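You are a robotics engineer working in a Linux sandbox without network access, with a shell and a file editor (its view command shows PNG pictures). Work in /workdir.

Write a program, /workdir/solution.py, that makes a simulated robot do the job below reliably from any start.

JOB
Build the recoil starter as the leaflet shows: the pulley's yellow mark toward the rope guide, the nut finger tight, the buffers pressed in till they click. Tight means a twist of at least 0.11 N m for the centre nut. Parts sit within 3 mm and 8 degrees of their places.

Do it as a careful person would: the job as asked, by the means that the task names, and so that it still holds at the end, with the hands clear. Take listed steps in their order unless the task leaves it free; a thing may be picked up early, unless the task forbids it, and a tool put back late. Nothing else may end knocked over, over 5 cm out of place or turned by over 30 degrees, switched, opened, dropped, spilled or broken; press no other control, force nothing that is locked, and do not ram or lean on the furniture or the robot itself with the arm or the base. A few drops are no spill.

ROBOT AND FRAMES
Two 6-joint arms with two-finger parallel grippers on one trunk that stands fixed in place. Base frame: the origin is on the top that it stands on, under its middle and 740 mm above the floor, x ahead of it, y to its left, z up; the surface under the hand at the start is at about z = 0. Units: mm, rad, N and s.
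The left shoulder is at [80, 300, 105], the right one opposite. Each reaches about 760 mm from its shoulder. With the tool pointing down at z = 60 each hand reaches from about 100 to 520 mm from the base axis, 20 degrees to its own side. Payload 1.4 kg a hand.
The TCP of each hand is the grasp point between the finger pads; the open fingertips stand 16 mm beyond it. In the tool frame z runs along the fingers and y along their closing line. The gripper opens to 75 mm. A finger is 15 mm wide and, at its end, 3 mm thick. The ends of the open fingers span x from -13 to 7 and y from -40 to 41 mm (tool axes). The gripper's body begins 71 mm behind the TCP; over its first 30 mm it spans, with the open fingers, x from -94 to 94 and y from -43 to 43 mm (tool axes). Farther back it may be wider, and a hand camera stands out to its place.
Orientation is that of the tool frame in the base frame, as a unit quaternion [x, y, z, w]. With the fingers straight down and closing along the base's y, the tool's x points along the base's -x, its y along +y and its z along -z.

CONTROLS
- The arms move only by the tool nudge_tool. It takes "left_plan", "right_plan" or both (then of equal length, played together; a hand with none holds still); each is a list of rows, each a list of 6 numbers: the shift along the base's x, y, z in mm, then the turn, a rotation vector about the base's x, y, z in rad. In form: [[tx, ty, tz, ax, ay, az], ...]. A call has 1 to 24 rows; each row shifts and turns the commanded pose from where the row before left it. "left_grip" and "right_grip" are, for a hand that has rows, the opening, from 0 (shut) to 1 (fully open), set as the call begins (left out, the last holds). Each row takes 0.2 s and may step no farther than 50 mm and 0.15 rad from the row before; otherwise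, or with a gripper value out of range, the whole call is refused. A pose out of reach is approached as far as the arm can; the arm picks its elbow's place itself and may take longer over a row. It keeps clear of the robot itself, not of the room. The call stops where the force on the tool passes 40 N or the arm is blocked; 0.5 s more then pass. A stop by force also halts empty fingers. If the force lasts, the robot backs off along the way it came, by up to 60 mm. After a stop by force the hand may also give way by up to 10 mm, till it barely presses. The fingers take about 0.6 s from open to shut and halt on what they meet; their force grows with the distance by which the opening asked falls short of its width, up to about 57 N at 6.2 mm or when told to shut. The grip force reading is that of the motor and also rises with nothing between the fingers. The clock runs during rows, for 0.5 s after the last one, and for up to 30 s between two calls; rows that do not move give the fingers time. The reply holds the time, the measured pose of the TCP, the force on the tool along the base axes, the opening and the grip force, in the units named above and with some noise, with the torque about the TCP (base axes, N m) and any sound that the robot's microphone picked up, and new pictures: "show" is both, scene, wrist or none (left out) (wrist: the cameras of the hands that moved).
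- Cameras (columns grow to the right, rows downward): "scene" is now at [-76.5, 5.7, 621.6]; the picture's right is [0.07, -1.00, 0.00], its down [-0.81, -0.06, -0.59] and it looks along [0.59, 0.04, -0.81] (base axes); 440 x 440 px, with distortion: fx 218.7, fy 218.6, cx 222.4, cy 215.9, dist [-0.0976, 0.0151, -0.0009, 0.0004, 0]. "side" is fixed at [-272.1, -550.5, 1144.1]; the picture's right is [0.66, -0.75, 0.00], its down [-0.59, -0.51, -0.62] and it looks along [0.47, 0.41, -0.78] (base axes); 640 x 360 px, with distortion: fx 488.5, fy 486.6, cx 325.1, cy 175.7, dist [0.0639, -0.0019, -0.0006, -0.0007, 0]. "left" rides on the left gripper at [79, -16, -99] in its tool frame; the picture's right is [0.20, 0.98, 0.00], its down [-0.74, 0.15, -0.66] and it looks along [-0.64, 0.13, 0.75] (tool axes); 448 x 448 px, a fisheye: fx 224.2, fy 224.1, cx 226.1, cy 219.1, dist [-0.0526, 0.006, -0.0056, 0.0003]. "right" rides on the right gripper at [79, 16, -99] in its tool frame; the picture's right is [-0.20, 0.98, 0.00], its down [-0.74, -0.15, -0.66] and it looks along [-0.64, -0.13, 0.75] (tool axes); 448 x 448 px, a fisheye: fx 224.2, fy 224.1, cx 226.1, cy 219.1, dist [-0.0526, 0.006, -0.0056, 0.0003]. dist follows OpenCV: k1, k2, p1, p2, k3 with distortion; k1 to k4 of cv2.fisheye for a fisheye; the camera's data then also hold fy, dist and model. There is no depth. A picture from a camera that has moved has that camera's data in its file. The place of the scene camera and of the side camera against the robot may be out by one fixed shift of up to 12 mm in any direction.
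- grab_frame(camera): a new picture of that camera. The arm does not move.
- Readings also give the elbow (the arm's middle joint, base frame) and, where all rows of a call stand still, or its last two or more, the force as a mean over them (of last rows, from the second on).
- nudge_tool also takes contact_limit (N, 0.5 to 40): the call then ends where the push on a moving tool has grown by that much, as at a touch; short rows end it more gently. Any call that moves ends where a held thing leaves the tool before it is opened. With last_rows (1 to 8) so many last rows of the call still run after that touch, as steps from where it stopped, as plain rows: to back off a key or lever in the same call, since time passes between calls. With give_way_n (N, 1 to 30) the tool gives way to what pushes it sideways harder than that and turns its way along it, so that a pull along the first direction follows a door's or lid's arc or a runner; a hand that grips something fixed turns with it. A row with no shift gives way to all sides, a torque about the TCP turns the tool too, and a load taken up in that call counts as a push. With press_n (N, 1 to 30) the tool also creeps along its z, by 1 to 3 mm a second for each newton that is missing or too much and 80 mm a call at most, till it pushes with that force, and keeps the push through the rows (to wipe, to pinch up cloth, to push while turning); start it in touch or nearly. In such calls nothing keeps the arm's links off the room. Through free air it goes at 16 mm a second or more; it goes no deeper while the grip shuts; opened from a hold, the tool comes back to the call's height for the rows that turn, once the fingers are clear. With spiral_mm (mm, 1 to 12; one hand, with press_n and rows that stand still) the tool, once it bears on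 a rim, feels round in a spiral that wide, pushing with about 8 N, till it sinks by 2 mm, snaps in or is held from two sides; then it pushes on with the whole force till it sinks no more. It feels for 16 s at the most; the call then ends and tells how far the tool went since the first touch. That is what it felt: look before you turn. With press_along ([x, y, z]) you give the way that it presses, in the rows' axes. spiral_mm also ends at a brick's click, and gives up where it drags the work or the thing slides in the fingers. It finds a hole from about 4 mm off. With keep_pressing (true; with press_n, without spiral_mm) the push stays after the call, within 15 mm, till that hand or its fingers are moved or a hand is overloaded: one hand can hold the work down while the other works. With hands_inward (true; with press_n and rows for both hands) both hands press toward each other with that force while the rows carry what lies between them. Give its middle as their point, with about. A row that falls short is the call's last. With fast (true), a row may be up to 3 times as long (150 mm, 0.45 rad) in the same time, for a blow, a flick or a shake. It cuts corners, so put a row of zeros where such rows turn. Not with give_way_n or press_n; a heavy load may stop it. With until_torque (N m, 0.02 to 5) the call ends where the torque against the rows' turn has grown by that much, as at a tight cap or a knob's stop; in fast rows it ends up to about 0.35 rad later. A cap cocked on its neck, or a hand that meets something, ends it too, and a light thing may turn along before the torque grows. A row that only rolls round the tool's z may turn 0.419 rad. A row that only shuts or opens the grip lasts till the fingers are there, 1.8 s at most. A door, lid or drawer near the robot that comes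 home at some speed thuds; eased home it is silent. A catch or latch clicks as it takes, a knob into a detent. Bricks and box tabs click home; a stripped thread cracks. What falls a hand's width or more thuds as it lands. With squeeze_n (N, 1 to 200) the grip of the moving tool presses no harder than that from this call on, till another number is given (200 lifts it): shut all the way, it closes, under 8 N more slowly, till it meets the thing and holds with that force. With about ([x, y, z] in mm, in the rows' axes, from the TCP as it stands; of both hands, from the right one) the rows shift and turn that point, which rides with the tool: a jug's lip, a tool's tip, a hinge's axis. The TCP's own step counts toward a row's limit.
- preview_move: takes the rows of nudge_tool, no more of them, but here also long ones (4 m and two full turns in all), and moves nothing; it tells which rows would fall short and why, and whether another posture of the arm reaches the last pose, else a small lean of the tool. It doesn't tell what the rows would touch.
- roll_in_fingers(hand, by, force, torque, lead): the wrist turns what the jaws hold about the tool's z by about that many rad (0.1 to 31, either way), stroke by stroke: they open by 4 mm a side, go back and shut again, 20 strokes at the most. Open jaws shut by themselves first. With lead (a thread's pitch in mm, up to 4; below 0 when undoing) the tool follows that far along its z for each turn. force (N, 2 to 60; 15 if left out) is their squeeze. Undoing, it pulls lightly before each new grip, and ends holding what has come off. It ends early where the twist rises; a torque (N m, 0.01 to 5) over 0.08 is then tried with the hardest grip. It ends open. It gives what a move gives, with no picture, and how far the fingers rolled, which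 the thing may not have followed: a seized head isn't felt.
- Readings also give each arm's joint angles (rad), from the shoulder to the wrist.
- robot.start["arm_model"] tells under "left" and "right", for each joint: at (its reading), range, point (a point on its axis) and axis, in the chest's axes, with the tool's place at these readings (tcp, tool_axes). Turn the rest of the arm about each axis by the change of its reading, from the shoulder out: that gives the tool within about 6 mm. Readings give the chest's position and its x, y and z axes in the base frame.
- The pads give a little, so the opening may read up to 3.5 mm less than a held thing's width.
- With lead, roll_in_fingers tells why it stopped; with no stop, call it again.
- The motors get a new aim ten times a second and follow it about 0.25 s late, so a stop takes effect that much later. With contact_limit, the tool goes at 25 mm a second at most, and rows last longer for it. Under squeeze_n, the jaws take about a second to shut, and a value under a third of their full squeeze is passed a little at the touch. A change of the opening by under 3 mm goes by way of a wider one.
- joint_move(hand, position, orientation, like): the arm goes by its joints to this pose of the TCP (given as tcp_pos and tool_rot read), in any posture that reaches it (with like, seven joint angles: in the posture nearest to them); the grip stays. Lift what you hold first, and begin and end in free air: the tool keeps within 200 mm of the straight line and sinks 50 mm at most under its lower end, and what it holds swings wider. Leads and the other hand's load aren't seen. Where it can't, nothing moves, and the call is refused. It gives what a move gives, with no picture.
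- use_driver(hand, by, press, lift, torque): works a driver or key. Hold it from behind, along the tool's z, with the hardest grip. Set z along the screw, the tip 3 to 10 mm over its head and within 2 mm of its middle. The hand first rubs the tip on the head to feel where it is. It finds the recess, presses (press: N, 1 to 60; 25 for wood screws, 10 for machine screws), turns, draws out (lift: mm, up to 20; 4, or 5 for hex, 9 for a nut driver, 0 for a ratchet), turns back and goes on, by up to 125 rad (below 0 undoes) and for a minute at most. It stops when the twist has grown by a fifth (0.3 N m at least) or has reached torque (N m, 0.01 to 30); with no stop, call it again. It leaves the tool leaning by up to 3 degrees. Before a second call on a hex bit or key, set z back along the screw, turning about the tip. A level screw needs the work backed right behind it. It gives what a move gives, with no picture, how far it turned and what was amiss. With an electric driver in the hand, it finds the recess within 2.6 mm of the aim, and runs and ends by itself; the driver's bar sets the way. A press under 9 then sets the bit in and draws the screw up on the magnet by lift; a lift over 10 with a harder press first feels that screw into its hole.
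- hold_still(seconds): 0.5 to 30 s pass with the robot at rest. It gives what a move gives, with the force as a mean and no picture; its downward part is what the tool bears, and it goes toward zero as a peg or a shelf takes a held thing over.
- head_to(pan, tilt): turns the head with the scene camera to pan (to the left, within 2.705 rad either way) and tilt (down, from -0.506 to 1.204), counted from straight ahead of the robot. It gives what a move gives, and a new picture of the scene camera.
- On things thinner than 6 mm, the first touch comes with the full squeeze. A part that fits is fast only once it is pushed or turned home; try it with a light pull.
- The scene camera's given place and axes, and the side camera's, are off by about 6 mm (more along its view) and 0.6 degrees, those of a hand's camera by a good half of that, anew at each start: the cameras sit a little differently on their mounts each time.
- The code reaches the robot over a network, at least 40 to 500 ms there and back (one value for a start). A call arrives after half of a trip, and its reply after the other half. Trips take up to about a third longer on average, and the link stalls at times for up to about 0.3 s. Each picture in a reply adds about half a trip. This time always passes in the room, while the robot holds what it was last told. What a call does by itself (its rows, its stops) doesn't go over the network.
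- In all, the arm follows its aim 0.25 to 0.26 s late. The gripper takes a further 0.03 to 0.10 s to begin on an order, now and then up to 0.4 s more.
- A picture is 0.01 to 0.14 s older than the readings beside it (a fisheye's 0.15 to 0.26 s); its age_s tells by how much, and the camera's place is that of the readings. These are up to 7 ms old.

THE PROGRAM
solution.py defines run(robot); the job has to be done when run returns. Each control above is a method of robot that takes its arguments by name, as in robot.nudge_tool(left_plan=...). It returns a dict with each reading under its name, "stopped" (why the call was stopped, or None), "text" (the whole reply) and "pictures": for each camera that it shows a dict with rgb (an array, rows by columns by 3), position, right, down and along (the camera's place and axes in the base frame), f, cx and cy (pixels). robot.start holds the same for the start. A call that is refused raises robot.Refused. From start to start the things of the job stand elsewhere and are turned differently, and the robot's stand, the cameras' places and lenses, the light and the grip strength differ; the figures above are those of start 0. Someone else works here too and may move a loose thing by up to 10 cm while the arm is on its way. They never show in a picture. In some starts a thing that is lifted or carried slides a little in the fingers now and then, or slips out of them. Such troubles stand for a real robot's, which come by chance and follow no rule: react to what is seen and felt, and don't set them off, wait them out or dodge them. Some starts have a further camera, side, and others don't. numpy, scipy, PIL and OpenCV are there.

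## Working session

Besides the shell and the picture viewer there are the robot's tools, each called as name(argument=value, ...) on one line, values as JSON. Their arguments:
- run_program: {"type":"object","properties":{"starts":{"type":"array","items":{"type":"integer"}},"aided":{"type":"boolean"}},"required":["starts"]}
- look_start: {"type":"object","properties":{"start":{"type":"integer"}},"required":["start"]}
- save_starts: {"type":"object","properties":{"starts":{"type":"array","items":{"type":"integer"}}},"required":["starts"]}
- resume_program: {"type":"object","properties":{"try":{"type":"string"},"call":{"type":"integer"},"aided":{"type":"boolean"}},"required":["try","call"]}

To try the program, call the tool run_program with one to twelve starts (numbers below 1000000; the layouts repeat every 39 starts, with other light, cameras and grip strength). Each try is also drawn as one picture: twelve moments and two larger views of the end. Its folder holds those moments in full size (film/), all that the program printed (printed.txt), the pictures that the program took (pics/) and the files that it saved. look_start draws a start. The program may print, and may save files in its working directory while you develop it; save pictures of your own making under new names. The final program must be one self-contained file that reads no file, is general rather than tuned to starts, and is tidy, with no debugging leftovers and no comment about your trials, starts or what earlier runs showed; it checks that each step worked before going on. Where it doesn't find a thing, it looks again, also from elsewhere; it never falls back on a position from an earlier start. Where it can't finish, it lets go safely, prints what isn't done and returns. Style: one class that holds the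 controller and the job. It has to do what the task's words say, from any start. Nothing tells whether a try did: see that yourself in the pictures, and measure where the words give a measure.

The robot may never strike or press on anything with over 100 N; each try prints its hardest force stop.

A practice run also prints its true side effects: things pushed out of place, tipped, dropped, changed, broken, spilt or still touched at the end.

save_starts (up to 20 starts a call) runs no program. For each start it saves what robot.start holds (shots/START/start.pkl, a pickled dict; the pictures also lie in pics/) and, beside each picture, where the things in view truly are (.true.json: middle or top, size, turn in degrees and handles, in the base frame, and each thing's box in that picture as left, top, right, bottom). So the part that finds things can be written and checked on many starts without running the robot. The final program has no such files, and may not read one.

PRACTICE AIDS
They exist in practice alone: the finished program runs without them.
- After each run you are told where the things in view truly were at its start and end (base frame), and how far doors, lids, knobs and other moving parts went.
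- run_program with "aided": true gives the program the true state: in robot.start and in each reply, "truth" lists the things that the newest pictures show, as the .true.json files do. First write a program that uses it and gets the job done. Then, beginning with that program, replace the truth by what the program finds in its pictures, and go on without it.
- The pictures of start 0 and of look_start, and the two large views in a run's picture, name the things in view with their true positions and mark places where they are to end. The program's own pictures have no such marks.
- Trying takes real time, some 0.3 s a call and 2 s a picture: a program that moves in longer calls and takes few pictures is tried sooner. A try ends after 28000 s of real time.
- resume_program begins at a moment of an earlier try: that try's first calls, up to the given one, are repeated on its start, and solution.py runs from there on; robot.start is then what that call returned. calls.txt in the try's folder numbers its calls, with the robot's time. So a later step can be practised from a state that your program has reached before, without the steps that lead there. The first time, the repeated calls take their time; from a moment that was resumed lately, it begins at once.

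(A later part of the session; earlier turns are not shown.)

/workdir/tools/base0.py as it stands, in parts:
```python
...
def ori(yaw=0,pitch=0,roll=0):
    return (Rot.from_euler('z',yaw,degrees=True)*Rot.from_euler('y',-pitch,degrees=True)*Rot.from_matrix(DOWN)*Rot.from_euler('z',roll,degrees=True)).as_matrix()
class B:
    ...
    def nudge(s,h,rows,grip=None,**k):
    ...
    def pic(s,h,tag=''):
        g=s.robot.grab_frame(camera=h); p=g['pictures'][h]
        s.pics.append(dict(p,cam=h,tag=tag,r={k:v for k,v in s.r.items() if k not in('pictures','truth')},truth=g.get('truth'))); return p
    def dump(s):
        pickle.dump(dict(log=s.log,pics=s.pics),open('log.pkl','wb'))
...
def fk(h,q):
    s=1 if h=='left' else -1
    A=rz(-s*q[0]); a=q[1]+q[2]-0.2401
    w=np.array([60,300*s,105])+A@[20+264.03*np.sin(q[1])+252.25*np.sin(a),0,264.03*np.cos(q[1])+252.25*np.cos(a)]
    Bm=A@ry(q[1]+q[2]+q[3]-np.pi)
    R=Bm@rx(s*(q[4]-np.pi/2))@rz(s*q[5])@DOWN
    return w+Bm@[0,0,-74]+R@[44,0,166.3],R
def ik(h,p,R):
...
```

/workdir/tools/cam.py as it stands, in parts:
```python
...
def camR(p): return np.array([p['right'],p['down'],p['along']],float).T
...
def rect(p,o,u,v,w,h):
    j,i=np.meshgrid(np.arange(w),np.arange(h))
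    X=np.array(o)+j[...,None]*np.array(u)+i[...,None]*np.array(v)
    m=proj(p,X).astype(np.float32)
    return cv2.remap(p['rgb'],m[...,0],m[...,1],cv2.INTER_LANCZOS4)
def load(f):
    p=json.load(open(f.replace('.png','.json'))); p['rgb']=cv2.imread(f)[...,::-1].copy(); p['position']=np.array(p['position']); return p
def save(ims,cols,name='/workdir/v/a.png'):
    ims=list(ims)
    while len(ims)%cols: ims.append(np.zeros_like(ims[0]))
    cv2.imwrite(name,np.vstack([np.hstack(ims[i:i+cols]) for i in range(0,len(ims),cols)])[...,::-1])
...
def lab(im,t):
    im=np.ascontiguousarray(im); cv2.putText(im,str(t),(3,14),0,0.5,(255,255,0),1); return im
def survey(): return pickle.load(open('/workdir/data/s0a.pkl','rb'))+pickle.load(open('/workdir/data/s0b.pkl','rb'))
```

View /workdir/v/a.png

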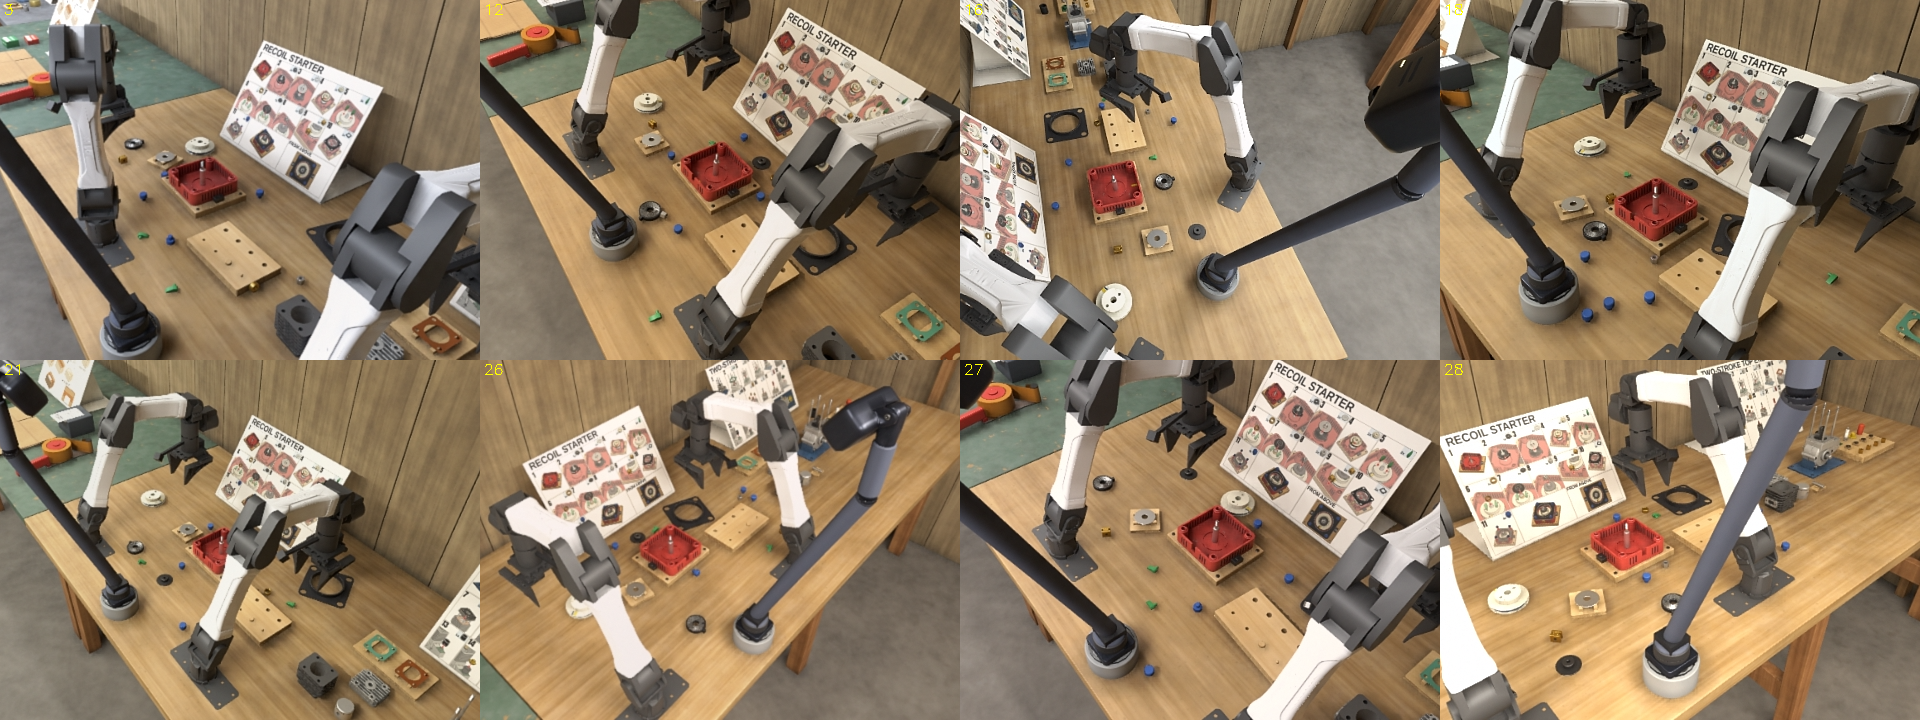

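```bash
cd /workdir; cat >> tools/base0.py <<'E'
def jgo(b,h,p,R,zmin=0,grip=None,**k):
    q0=ik(h,*b.cmd[h])[0]; q1,m=ik(h,p,R)
    if m<0.02: print('no ik',h,p); return False
    N=int(np.ceil(np.abs(q1-q0).sum()/0.2))+1
    P=[fk(h,q0+(q1-q0)*t) for t in np.linspace(0,1,N+1)]
    for a in P[1:-1]: a[0][2]=max(a[0][2],zmin)
    rows=[]
    for a,c in zip(P,P[1:]):
        r=np.r_[c[0]-a[0],Rot.from_matrix(c[1]@a[1].T).as_rotvec()]
        n=int(np.ceil(max(np.linalg.norm(r[:3])/48,np.linalg.norm(r[3:])/0.148,1e-3))); rows+=[r/n]*n
    rows.append(np.zeros(6))
    for i in range(0,len(rows),24): b.nudge(h,rows[i:i+24],grip)
    return True
E
cat tools/base0.py > solution.py; cat >> solution.py <<'E'
def run(robot):
    b=B(robot); t=time.time()
    jgo(b,'left',[330,250,200],ori(0,20))
    for y,z in ((215,150),(205,175),(135,160)):
        if jgo(b,'left',[515+z*0.6,y,z],ori(0,48)): b.pic('left','leaf')
    jgo(b,'left',[330,250,200],ori(0,20))
    jgo(b,'right',[330,-250,200],ori(0,20))
    for y,z in ((-125,240),(-135,255)):
        if jgo(b,'right',[515+z*0.6,y,z],ori(15,58)): b.pic('right','leaf')
    jgo(b,'right',[330,-250,200],ori(0,20))
    jgo(b,'left',[250,90,130],ori(0,0),grip=0.25)
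    jgo(b,'right',[250,-50,160],ori(90,30))
    for pt,y,z in ((50,40,150),(60,30,170),(25,35,130)):
        if jgo(b,'right',[250,y,z],ori(90,pt)): b.pic('right','hand')
    jgo(b,'right',[250,-50,200],ori(90,55)); b.pic('right','hand')
    for yaw in (-45,-90,-135,45):
        if jgo(b,'left',[250,90,130],ori(yaw,0),grip=0.25): b.pic('right','hand')
    jgo(b,'left',[250,90,130],ori(65,0),grip=1); b.pic('right','hand')
    jgo(b,'left',[250,90,130],ori(-90,0),grip=0.25)
    jgo(b,'right',[250,20,150],ori(90,55)); b.pic('right','hand')
    b.nudge('left',[np.zeros(6)]*3,0); b.pic('right','hand')
    print(time.time()-t)
    b.dump()
E
```

```text
(no output)
```

run_program(starts=[0,39,78,117], aided=true)

```text
start 0: the program ran to its end; ended at 52 s after 37 calls; force stops 0; side effects: none; picture: runs/007_start0/film.png
truly, at the start (base frame, mm): spring cassette middle [176.0, 130.0, 6.0], turned -106.0 degrees; spring cover disc middle [292.0, 203.0, 19.0], turned -60.0 degrees; rope pulley middle [407.0, 304.0, 13.0], turned 180.0 degrees; pawl middle [208.0, 5.0, 4.0], turned -99.0 degrees; pawl middle [173.0, -7.0, 4.0], turned 96.0 degrees; friction bush middle [490.0, 20.0, 5.0], turned 124.0 degrees; pawl retainer middle [290.0, 344.0, 6.0], turned 61.0 degrees; rope guide middle [432.0, 173.0, 9.0], turned -143.0 degrees; air baffle middle [439.0, -154.0, 8.0], turned -81.0 degrees; centre nut middle [380.0, -323.0, 6.0], turned -130.0 degrees; corner buffer middle [443.0, 36.0, 11.0], turned 110.0 degrees; corner buffer middle [359.0, -116.0, 9.0], turned -29.0 degrees; corner buffer middle [508.0, 82.0, 11.0], turned 66.0 degrees; corner buffer middle [433.0, -21.0, 11.0], turned 104.0 degrees; shim board middle [292.0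, 203.0, 9.0], turned -60.0 degrees; starter parts board middle [249.0, -227.0, 12.0], turned -95.0 degrees
truly, at the end (base frame, mm): spring cassette middle [176.0, 130.0, 6.0], turned -106.0 degrees; spring cover disc middle [292.0, 203.0, 19.0], turned -60.0 degrees; rope pulley middle [407.0, 304.0, 13.0], turned 180.0 degrees; pawl middle [208.0, 5.0, 4.0], turned -99.0 degrees; pawl middle [173.0, -7.0, 4.0], turned 96.0 degrees; friction bush middle [490.0, 20.0, 5.0], turned 124.0 degrees; pawl retainer middle [290.0, 344.0, 6.0], turned 61.0 degrees; rope guide middle [432.0, 173.0, 9.0], turned -143.0 degrees; air baffle middle [439.0, -154.0, 8.0], turned -81.0 degrees; centre nut middle [380.0, -323.0, 6.0], turned -130.0 degrees; corner buffer middle [443.0, 36.0, 11.0], turned 110.0 degrees; corner buffer middle [359.0, -116.0, 9.0], turned -29.0 degrees; corner buffer middle [508.0, 82.0, 11.0], turned 66.0 degrees; corner buffer middle [433.0, -21.0, 11.0], turned 104.0 degrees; shim board middle [292.0, 203.0, 9.0], turned -60.0 degrees; starter parts board middle [249.0, -227.0, 12.0], turned -95.0 degrees
no ik right [659.0, -125, 240]
no ik right [668.0, -135, 255]
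69.4311249256134

start 39: the program ran to its end; ended at 61 s after 37 calls; force stops 0; side effects: none; picture: runs/007_start39/film.png
truly, at the start (base frame, mm): spring cassette middle [176.0, 130.0, 6.0], turned -106.0 degrees; spring cover disc middle [292.0, 203.0, 19.0], turned -60.0 degrees; rope pulley middle [407.0, 304.0, 13.0], turned 180.0 degrees; pawl middle [208.0, 5.0, 4.0], turned -99.0 degrees; pawl middle [173.0, -7.0, 4.0], turned 96.0 degrees; friction bush middle [490.0, 20.0, 5.0], turned 124.0 degrees; pawl retainer middle [290.0, 344.0, 6.0], turned 61.0 degrees; rope guide middle [432.0, 173.0, 9.0], turned -143.0 degrees; air baffle middle [439.0, -154.0, 8.0], turned -81.0 degrees; centre nut middle [380.0, -323.0, 6.0], turned -130.0 degrees; corner buffer middle [443.0, 36.0, 11.0], turned 110.0 degrees; corner buffer middle [359.0, -116.0, 9.0], turned -29.0 degrees; corner buffer middle [508.0, 82.0, 11.0], turned 66.0 degrees; corner buffer middle [433.0, -21.0, 11.0], turned 104.0 degrees; shim board middle [292.0, 203.0, 9.0], turned -60.0 degrees; starter parts board middle [249.0, -227.0, 12.0], turned -95.0 degrees
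truly, at the end (base frame, mm): spring cassette middle [176.0, 130.0, 6.0], turned -106.0 degrees; spring cover disc middle [292.0, 203.0, 19.0], turned -60.0 degrees; rope pulley middle [407.0, 304.0, 13.0], turned 180.0 degrees; pawl middle [208.0, 5.0, 4.0], turned -99.0 degrees; pawl middle [173.0, -7.0, 4.0], turned 96.0 degrees; friction bush middle [490.0, 20.0, 5.0], turned 124.0 degrees; pawl retainer middle [290.0, 344.0, 6.0], turned 61.0 degrees; rope guide middle [432.0, 173.0, 9.0], turned -143.0 degrees; air baffle middle [439.0, -154.0, 8.0], turned -81.0 degrees; centre nut middle [380.0, -323.0, 6.0], turned -130.0 degrees; corner buffer middle [443.0, 36.0, 11.0], turned 110.0 degrees; corner buffer middle [359.0, -116.0, 9.0], turned -29.0 degrees; corner buffer middle [508.0, 82.0, 11.0], turned 66.0 degrees; corner buffer middle [433.0, -21.0, 11.0], turned 104.0 degrees; shim board middle [292.0, 203.0, 9.0], turned -60.0 degrees; starter parts board middle [249.0, -227.0, 12.0], turned -95.0 degrees
no ik right [659.0, -125, 240]
no ik right [668.0, -135, 255]
75.5487813949585

start 78: the program ran to its end; ended at 75 s after 37 calls; force stops 0; side effects: none; picture: runs/007_start78/film.png
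truly, at the start (base frame, mm): spring cassette middle [176.0, 130.0, 6.0], turned -106.0 degrees; spring cover disc middle [292.0, 203.0, 19.0], turned -60.0 degrees; rope pulley middle [407.0, 304.0, 13.0], turned 180.0 degrees; pawl middle [208.0, 5.0, 4.0], turned -99.0 degrees; pawl middle [173.0, -7.0, 4.0], turned 96.0 degrees; friction bush middle [490.0, 20.0, 5.0], turned 124.0 degrees; pawl retainer middle [290.0, 344.0, 6.0], turned 61.0 degrees; rope guide middle [432.0, 173.0, 9.0], turned -143.0 degrees; air baffle middle [439.0, -154.0, 8.0], turned -81.0 degrees; centre nut middle [380.0, -323.0, 6.0], turned -130.0 degrees; corner buffer middle [443.0, 36.0, 11.0], turned 110.0 degrees; corner buffer middle [359.0, -116.0, 9.0], turned -29.0 degrees; corner buffer middle [508.0, 82.0, 11.0], turned 66.0 degrees; corner buffer middle [433.0, -21.0, 11.0], turned 104.0 degrees; shim board middle [292.0, 203.0, 9.0], turned -60.0 degrees; starter parts board middle [249.0, -227.0, 12.0], turned -95.0 degrees
truly, at the end (base frame, mm): spring cassette middle [176.0, 130.0, 6.0], turned -106.0 degrees; spring cover disc middle [292.0, 203.0, 19.0], turned -60.0 degrees; rope pulley middle [407.0, 304.0, 13.0], turned 180.0 degrees; pawl middle [208.0, 5.0, 4.0], turned -99.0 degrees; pawl middle [173.0, -7.0, 4.0], turned 96.0 degrees; friction bush middle [490.0, 20.0, 5.0], turned 124.0 degrees; pawl retainer middle [290.0, 344.0, 6.0], turned 61.0 degrees; rope guide middle [432.0, 173.0, 9.0], turned -143.0 degrees; air baffle middle [439.0, -154.0, 8.0], turned -81.0 degrees; centre nut middle [380.0, -323.0, 6.0], turned -130.0 degrees; corner buffer middle [443.0, 36.0, 11.0], turned 110.0 degrees; corner buffer middle [359.0, -116.0, 9.0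], turned -29.0 degrees; corner buffer middle [508.0, 82.0, 11.0], turned 66.0 degrees; corner buffer middle [433.0, -21.0, 11.0], turned 104.0 degrees; shim board middle [292.0, 203.0, 9.0], turned -60.0 degrees; starter parts board middle [249.0, -227.0, 12.0], turned -95.0 degrees
no ik right [659.0, -125, 240]
no ik right [668.0, -135, 255]
85.11039423942566

start 117: the program ran to its end; ended at 47 s after 37 calls; force stops 0; side effects: none; picture: runs/007_start117/film.png
truly, at the start (base frame, mm): spring cassette middle [176.0, 130.0, 6.0], turned -106.0 degrees; spring cover disc middle [292.0, 203.0, 19.0], turned -60.0 degrees; rope pulley middle [407.0, 304.0, 13.0], turned 180.0 degrees; pawl middle [208.0, 5.0, 4.0], turned -99.0 degrees; pawl middle [173.0, -7.0, 4.0], turned 96.0 degrees; friction bush middle [490.0, 20.0, 5.0], turned 124.0 degrees; pawl retainer middle [290.0, 344.0, 6.0], turned 61.0 degrees; rope guide middle [432.0, 173.0, 9.0], turned -143.0 degrees; air baffle middle [439.0, -154.0, 8.0], turned -81.0 degrees; centre nut middle [380.0, -323.0, 6.0], turned -130.0 degrees; corner buffer middle [443.0, 36.0, 11.0], turned 110.0 degrees; corner buffer middle [359.0, -116.0, 9.0], turned -29.0 degrees; corner buffer middle [508.0, 82.0, 11.0], turned 66.0 degrees; corner buffer middle [433.0, -21.0, 11.0], turned 104.0 degrees; shim board middle [292.0, 203.0, 9.0], turned -60.0 degrees; starter parts board middle [249.0, -227.0, 12.0], turned -95.0 degrees
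truly, at the end (base frame, mm): spring cassette middle [176.0, 130.0, 6.0], turned -106.0 degrees; spring cover disc middle [292.0, 203.0, 19.0], turned -60.0 degrees; rope pulley middle [407.0, 304.0, 13.0], turned 180.0 degrees; pawl middle [208.0, 5.0, 4.0], turned -99.0 degrees; pawl middle [173.0, -7.0, 4.0], turned 96.0 degrees; friction bush middle [490.0, 20.0, 5.0], turned 124.0 degrees; pawl retainer middle [290.0, 344.0, 6.0], turned 61.0 degrees; rope guide middle [432.0, 173.0, 9.0], turned -143.0 degrees; air baffle middle [439.0, -154.0, 8.0], turned -81.0 degrees; corner buffer middle [443.0, 36.0, 11.0], turned 110.0 degrees; corner buffer middle [359.0, -116.0, 9.0], turned -29.0 degrees; corner buffer middle [508.0, 82.0, 11.0], turned 66.0 degrees; corner buffer middle [433.0, -21.0, 11.0], turned 104.0 degrees; shim board middle [292.0, 203.0, 9.0], turned -60.0 degrees; starter parts board middle [249.0, -227.0, 12.0], turned -95.0 degrees; starter leaflet middle [639.0, 40.0, 133.0], turned -90.0 degrees
no ik right [659.0, -125, 240]
no ik right [668.0, -135, 255]
65.06262230873108
```

```bash
cd /workdir; ls -l --time-style=full-iso runs/*/log.pkl | tail -4
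```

```text
-rw-r--r-- 1 agent agent  8576678 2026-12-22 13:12:45.059133921 +0000 runs/007_start0/log.pkl
-rw-r--r-- 1 agent agent  8576541 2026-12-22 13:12:40.981692534 +0000 runs/007_start117/log.pkl
-rw-r--r-- 1 agent agent  8574107 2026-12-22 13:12:51.881692933 +0000 runs/007_start39/log.pkl
-rw-r--r-- 1 agent agent  8574131 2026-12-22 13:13:01.301693277 +0000 runs/007_start78/log.pkl
```

```bash
cd /workdir; for s in 0 39 78 117; do mv runs/007_start$s/log.pkl data/h$s.pkl; done; rm runs/006_start0/log.pkl; python3 - <<'E'
import sys; sys.path.insert(0,'/workdir/tools')
from cam import *
P=pickle.load(open('data/h0.pkl','rb'))['pics']
ims=[lab(p['rgb'][::-1,::-1],i) for i,p in enumerate(P) if i in (3,4,5,6,8,10,12,13)]
save(ims,4)
E
```

```text
(no output)
```

View /workdir/v/a.png

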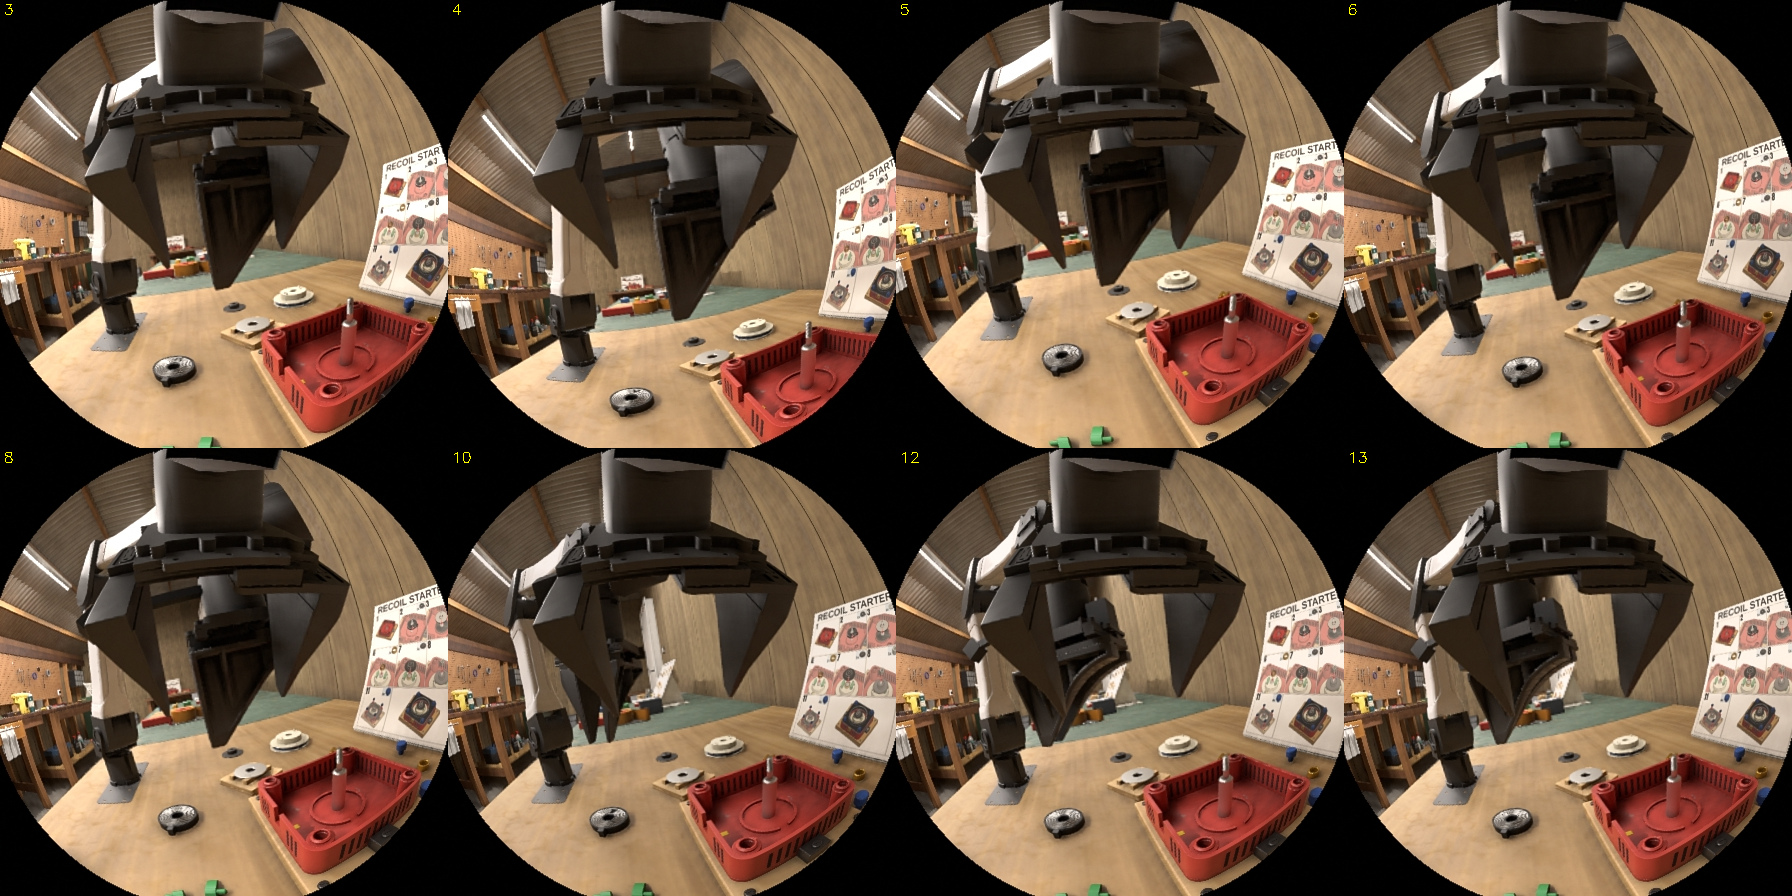

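```bash
cd /workdir; cat > tools/ba4.py <<'E'
import sys; sys.path.insert(0,'/workdir/tools')
from match import *
from base0 import *
from scipy.optimize import least_squares
MOUNT={'left':(np.array([79,-16.4,-99.3]),Rot.from_rotvec([-.59983,-.48817,1.30321]).as_matrix()),'right':(np.array([79,16.4,-99.3]),Rot.from_rotvec([-.51469,-.63268,1.68905]).as_matrix())}
def qof(p):
    h=p['cam']; R=Rot.from_matrix(camR(p)).as_matrix()@MOUNT[h][1].T
    return ik(h,p['position']-R@MOUNT[h][0],R)[0]
def grav(h,q):
    p0,R0=fk(h,q); out=[]
    for j in range(6):
        p,R=fk(h,q+np.eye(6)[j]*1e-5); out.append(((p+R@[-30,0,-110])[2]-(p0+R0@[-30,0,-110])[2])/1e-5/300)
    return np.array(out)
def tool(h,q,x,g=None):
    if g is None: g=grav(h,q)
    Rg=cv2.Rodrigues(x[9:12])[0]; p,R=fk(h,q+x[13:19]+g*x[19:25]); return Rg@p*(1+x[12])+x[6:9],Rg@R
def camera(h,q,x,g=None):
    p,R=tool(h,q,x,g); return p+R@(MOUNT[h][0]+x[:3]),R@cv2.Rodrigues(x[3:6])[0]@MOUNT[h][1]
if __name__=='__main__':
    cp,cR,S,Xp,ci,lb,D,e=pickle.load(open('/workdir/data/ba0.pkl','rb'))
    cnt=np.bincount(ci[e<1]); good=np.bincount(lb[e<0.5],minlength=len(Xp))>=5
    cp/=1.0012;Xp/=1.0012
    T=Xp[good&(abs(Xp[:,2])<6)&(Xp[:,0]<520)&(abs(Xp[:,1])<450)]
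    f=least_squares(lambda a:T[:,2]-a[0]*T[:,0]/300-a[1]*T[:,1]/300-a[2],[0,0,0],loss='cauchy',f_scale=0.3); a=f.x; print(len(T),a,np.percentile(abs(f.fun),[25,50,75]))
    Rg=Rot.from_rotvec([-a[1]/300,a[0]/300,0]).as_matrix(); cp=cp@Rg.T-[0,0,a[2]]; cR=Rg@cR
    Q=[qof(p) for p in P]; G=[grav(p['cam'],q) for p,q in zip(P,Q)]; X={}
    for h in MOUNT:
        I=[i for i in range(len(P)) if P[i]['cam']==h and cnt[i]>55 and not 76<=i<=79]
        def res(x):
            o=[]
            for i in I:
                p,R=camera(h,Q[i],x,G[i]); o.append(np.r_[p-cp[i],3*np.degrees(cv2.Rodrigues(R@cR[i].T)[0][:,0])])
            return np.r_[np.ravel(o),0.3*x/sc]
        sc=np.r_[[3]*3,[0.006]*3,[20]*3,[0.01]*3,0.0002,[0.05]*6,[0.03]*6]
        f=least_squares(res,np.zeros(25),x_scale=sc,loss='soft_l1'); x=X[h]=f.x
        print(h,f.fun[:-25].reshape(-1,6).std(0),x[:3],np.degrees(x[3:6]),x[6:9],np.degrees(x[9:12]),np.degrees(x[13:]))
    pickle.dump((cp,cR,cnt,X),open('/workdir/data/cal0.pkl','wb'))
E
python3 tools/ba4.py; cat >> tools/cam.py <<'E'
def setpose(p,c,R): return dict(p,position=c,right=R[:,0],down=R[:,1],along=R[:,2])
def cal_survey():
    cp,cR,cnt,X=pickle.load(open('/workdir/data/cal0.pkl','rb'))
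    return [setpose(p,c,R) for p,c,R in zip(survey(),cp,cR)]
def gridview(p,o,u,v,ur,vr,s,step=5,gamma=1,t=''):
    """plane through o, u to the right, v up"""
    o,u,v=map(lambda a:np.array(a,float),(o,u,v))
    im=rect(p,o+u*ur[0]+v*vr[1],u/s,-v/s,int((ur[1]-ur[0])*s),int((vr[1]-vr[0])*s))
    im=np.ascontiguousarray(((im/255.)**gamma*255).astype(np.uint8))
    U=[a for a in range(int(ur[0]),int(ur[1])) if a%step==0]; V=[a for a in range(int(vr[0])+1,int(vr[1])+1) if a%step==0]
    for a in U:
        for b in V:
            x,y=int((a-ur[0])*s),int((vr[1]-b)*s); k=3 if a%(2*step)==0 and b%(2*step)==0 else 1
            im[y,max(x-k,0):x+k+1]=(0,255,255); im[max(y-k,0):y+k+1,x]=(0,255,255)
    for a in U:
        if a%(2*step)==0: cv2.putText(im,str(a),(int((a-ur[0])*s)-8,im.shape[0]-3),0,0.4,(0,255,255),1)
    for b in V:
        if b%(2*step)==0: cv2.putText(im,str(b),(2,int((vr[1]-b)*s)+4),0,0.4,(0,255,255),1)
    cv2.putText(im,str(t),(40,14),0,0.5,(255,255,0),1)
    return im
E
python3 - <<'E'
import sys; sys.path.insert(0,'/workdir/tools')
from ba4 import *
cp,cR,cnt,X=pickle.load(open('/workdir/data/cal0.pkl','rb'))
L=pickle.load(open('data/h0.pkl','rb')); H=L['pics']
for h,c,r in L['log'][7:]: print(h,c[0],r[h+'_tcp_pos'],r['stopped'],[l for l in r['text'].split('\n') if not l.startswith(('left','right','chest','time','head'))])
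ims=[]
for i,ur,vr,s,st in ((4,(-35,25),(-30,25),8,5),(3,(-35,25),(-30,25),8,5),(3,(-110,130),(-190,30),2,10),(4,(-110,130),(-190,30),2,10)):
    p=H[i]; p=setpose(p,*camera('right',qof(p),X['right']))
    r=p['r']; t,R=tool('left',ik('left',np.array(r['left_tcp_pos'])+[0.7,-0.49,0.04],Rot.from_quat(r['left_tool_rot']).as_matrix())[0],X['left'])
    ims.append(gridview(p,t-R[:,1]*10,R[:,0],R[:,2],ur,vr,s,st,0.5,i))
save(ims,4)
E
```

```text
45 [-4.67  0.81  4.17] [0.15 0.59 1.6 ]
left [0.41 0.5  0.37 0.22 0.25 0.3 ] [-3.75  3.08  2.46] [-0.06 -0.13 -0.04] [-16.15   2.24  -2.05] [ 0.24 -0.77  0.08] [-0.34  0.14 -0.28 -3.75 -1.76 -2.    0.   -0.26 -0.15 -0.99 -2.99 -0.02]
right [0.54 0.6  0.38 0.19 0.26 0.35] [ 4.72  3.66 -7.25] [-0.22 -0.19 -0.08] [-6.26 -2.43 -3.  ] [ 0.01 -0.98 -0.04] [-0.22  0.2  -0.03 -1.96 -1.27  0.21  0.   -0.45  0.27 -1.58 -1.95 -0.07]
left [250.  90. 130.] [248.9, 89.3, 130.4] None []
right [250. -50. 160.] [250.6, -51.0, 159.6] None []
right [250.  40. 150.] [251.1, 34.7, 150.8] None []
right [250.  30. 170.] [250.4, 29.1, 168.9] None []
right [250.  35. 130.] [257.2, 33.8, 152.5] None []
right [250. -50. 200.] [257.9, 22.3, 161.5] None []
left [250.  90. 130.] [248.2, 92.3, 129.1] None []
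left [250.  90. 130.] [248.2, 92.2, 129.2] None []
left [250.  90. 130.] [249.1, 89.8, 130.1] None []
left [221.37 107.04 130.01] [207.7, 124.7, 130.2] None []
left [250.  90. 130.] [207.9, 124.5, 130.1] None []
left [250.  90. 130.] [208.0, 124.6, 130.2] None []
left [227.13 101.7  130.91] [200.6, 134.5, 131.7] None []
left [250.  90. 130.] [200.6, 134.5, 131.7] None []
right [250.  20. 150.] [264.3, 23.1, 162.8] None []
left [250.  90. 130.] [200.5, 134.4, 131.7] None []
```

View /workdir/v/a.png

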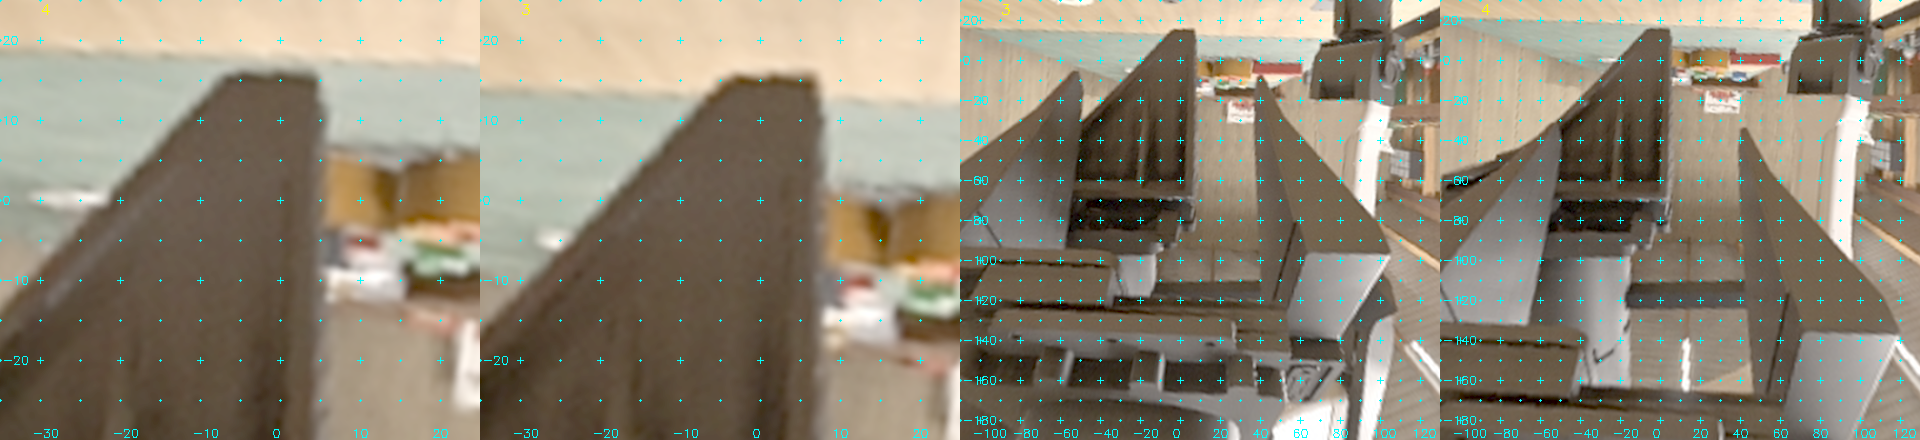

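```bash
cd /workdir
python3 - <<'E'
import re
s=open('tools/ba4.py').read()
s=s.replace("    Rg=Rot.from_rotvec([-a[1]/300,a[0]/300,0])","    a=[0,0.9,0]\n    Rg=Rot.from_rotvec([-a[1]/300,a[0]/300,0])")
open('tools/ba4.py','w').write(s)
E
python3 tools/ba4.py; python3 - <<'E'
import sys; sys.path.insert(0,'/workdir/tools')
from cam import *
P=cal_survey()
ims=[]
for i in (36,31,38,81):
    ims.append(gridview(P[i],[338,45,45],[0,-1,0],[1,0,0],(-95,95),(-95,95),2.5,10,0.8,i))
for i in (35,37,32,80):
    d=np.array([338,45,0])-P[i]['position']; u=np.cross(d,[0,0,1]); u/=np.linalg.norm(u); print(u)
    ims.append(gridview(P[i],[338,45,0],u,[0,0,1],(-47.5,47.5),(0,95),5,5,0.8,i))
save(ims,4)
E
```

```text
45 [-4.67  0.81  4.17] [0.15 0.59 1.6 ]
left [0.41 0.5  0.37 0.22 0.25 0.3 ] [-3.75  3.08  2.46] [-0.06 -0.13 -0.04] [-16.1    2.23   2.37] [0.22 0.11 0.08] [-0.34  0.14 -0.28 -3.75 -1.77 -2.   -0.   -0.26 -0.14 -0.99 -2.99 -0.02]
right [0.54 0.6  0.38 0.19 0.26 0.35] [ 4.72  3.66 -7.25] [-0.22 -0.19 -0.08] [-6.24 -2.43  1.26] [-0.   -0.09 -0.04] [-0.22  0.21 -0.03 -1.96 -1.27  0.21 -0.   -0.45  0.27 -1.58 -1.96 -0.07]
[-0.37343809 -0.9276551   0.        ]
[ 0.50130196 -0.86527241  0.        ]
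[-0.96083846 -0.2771091   0.        ]
[ 0.13070601 -0.99142117  0.        ]
```

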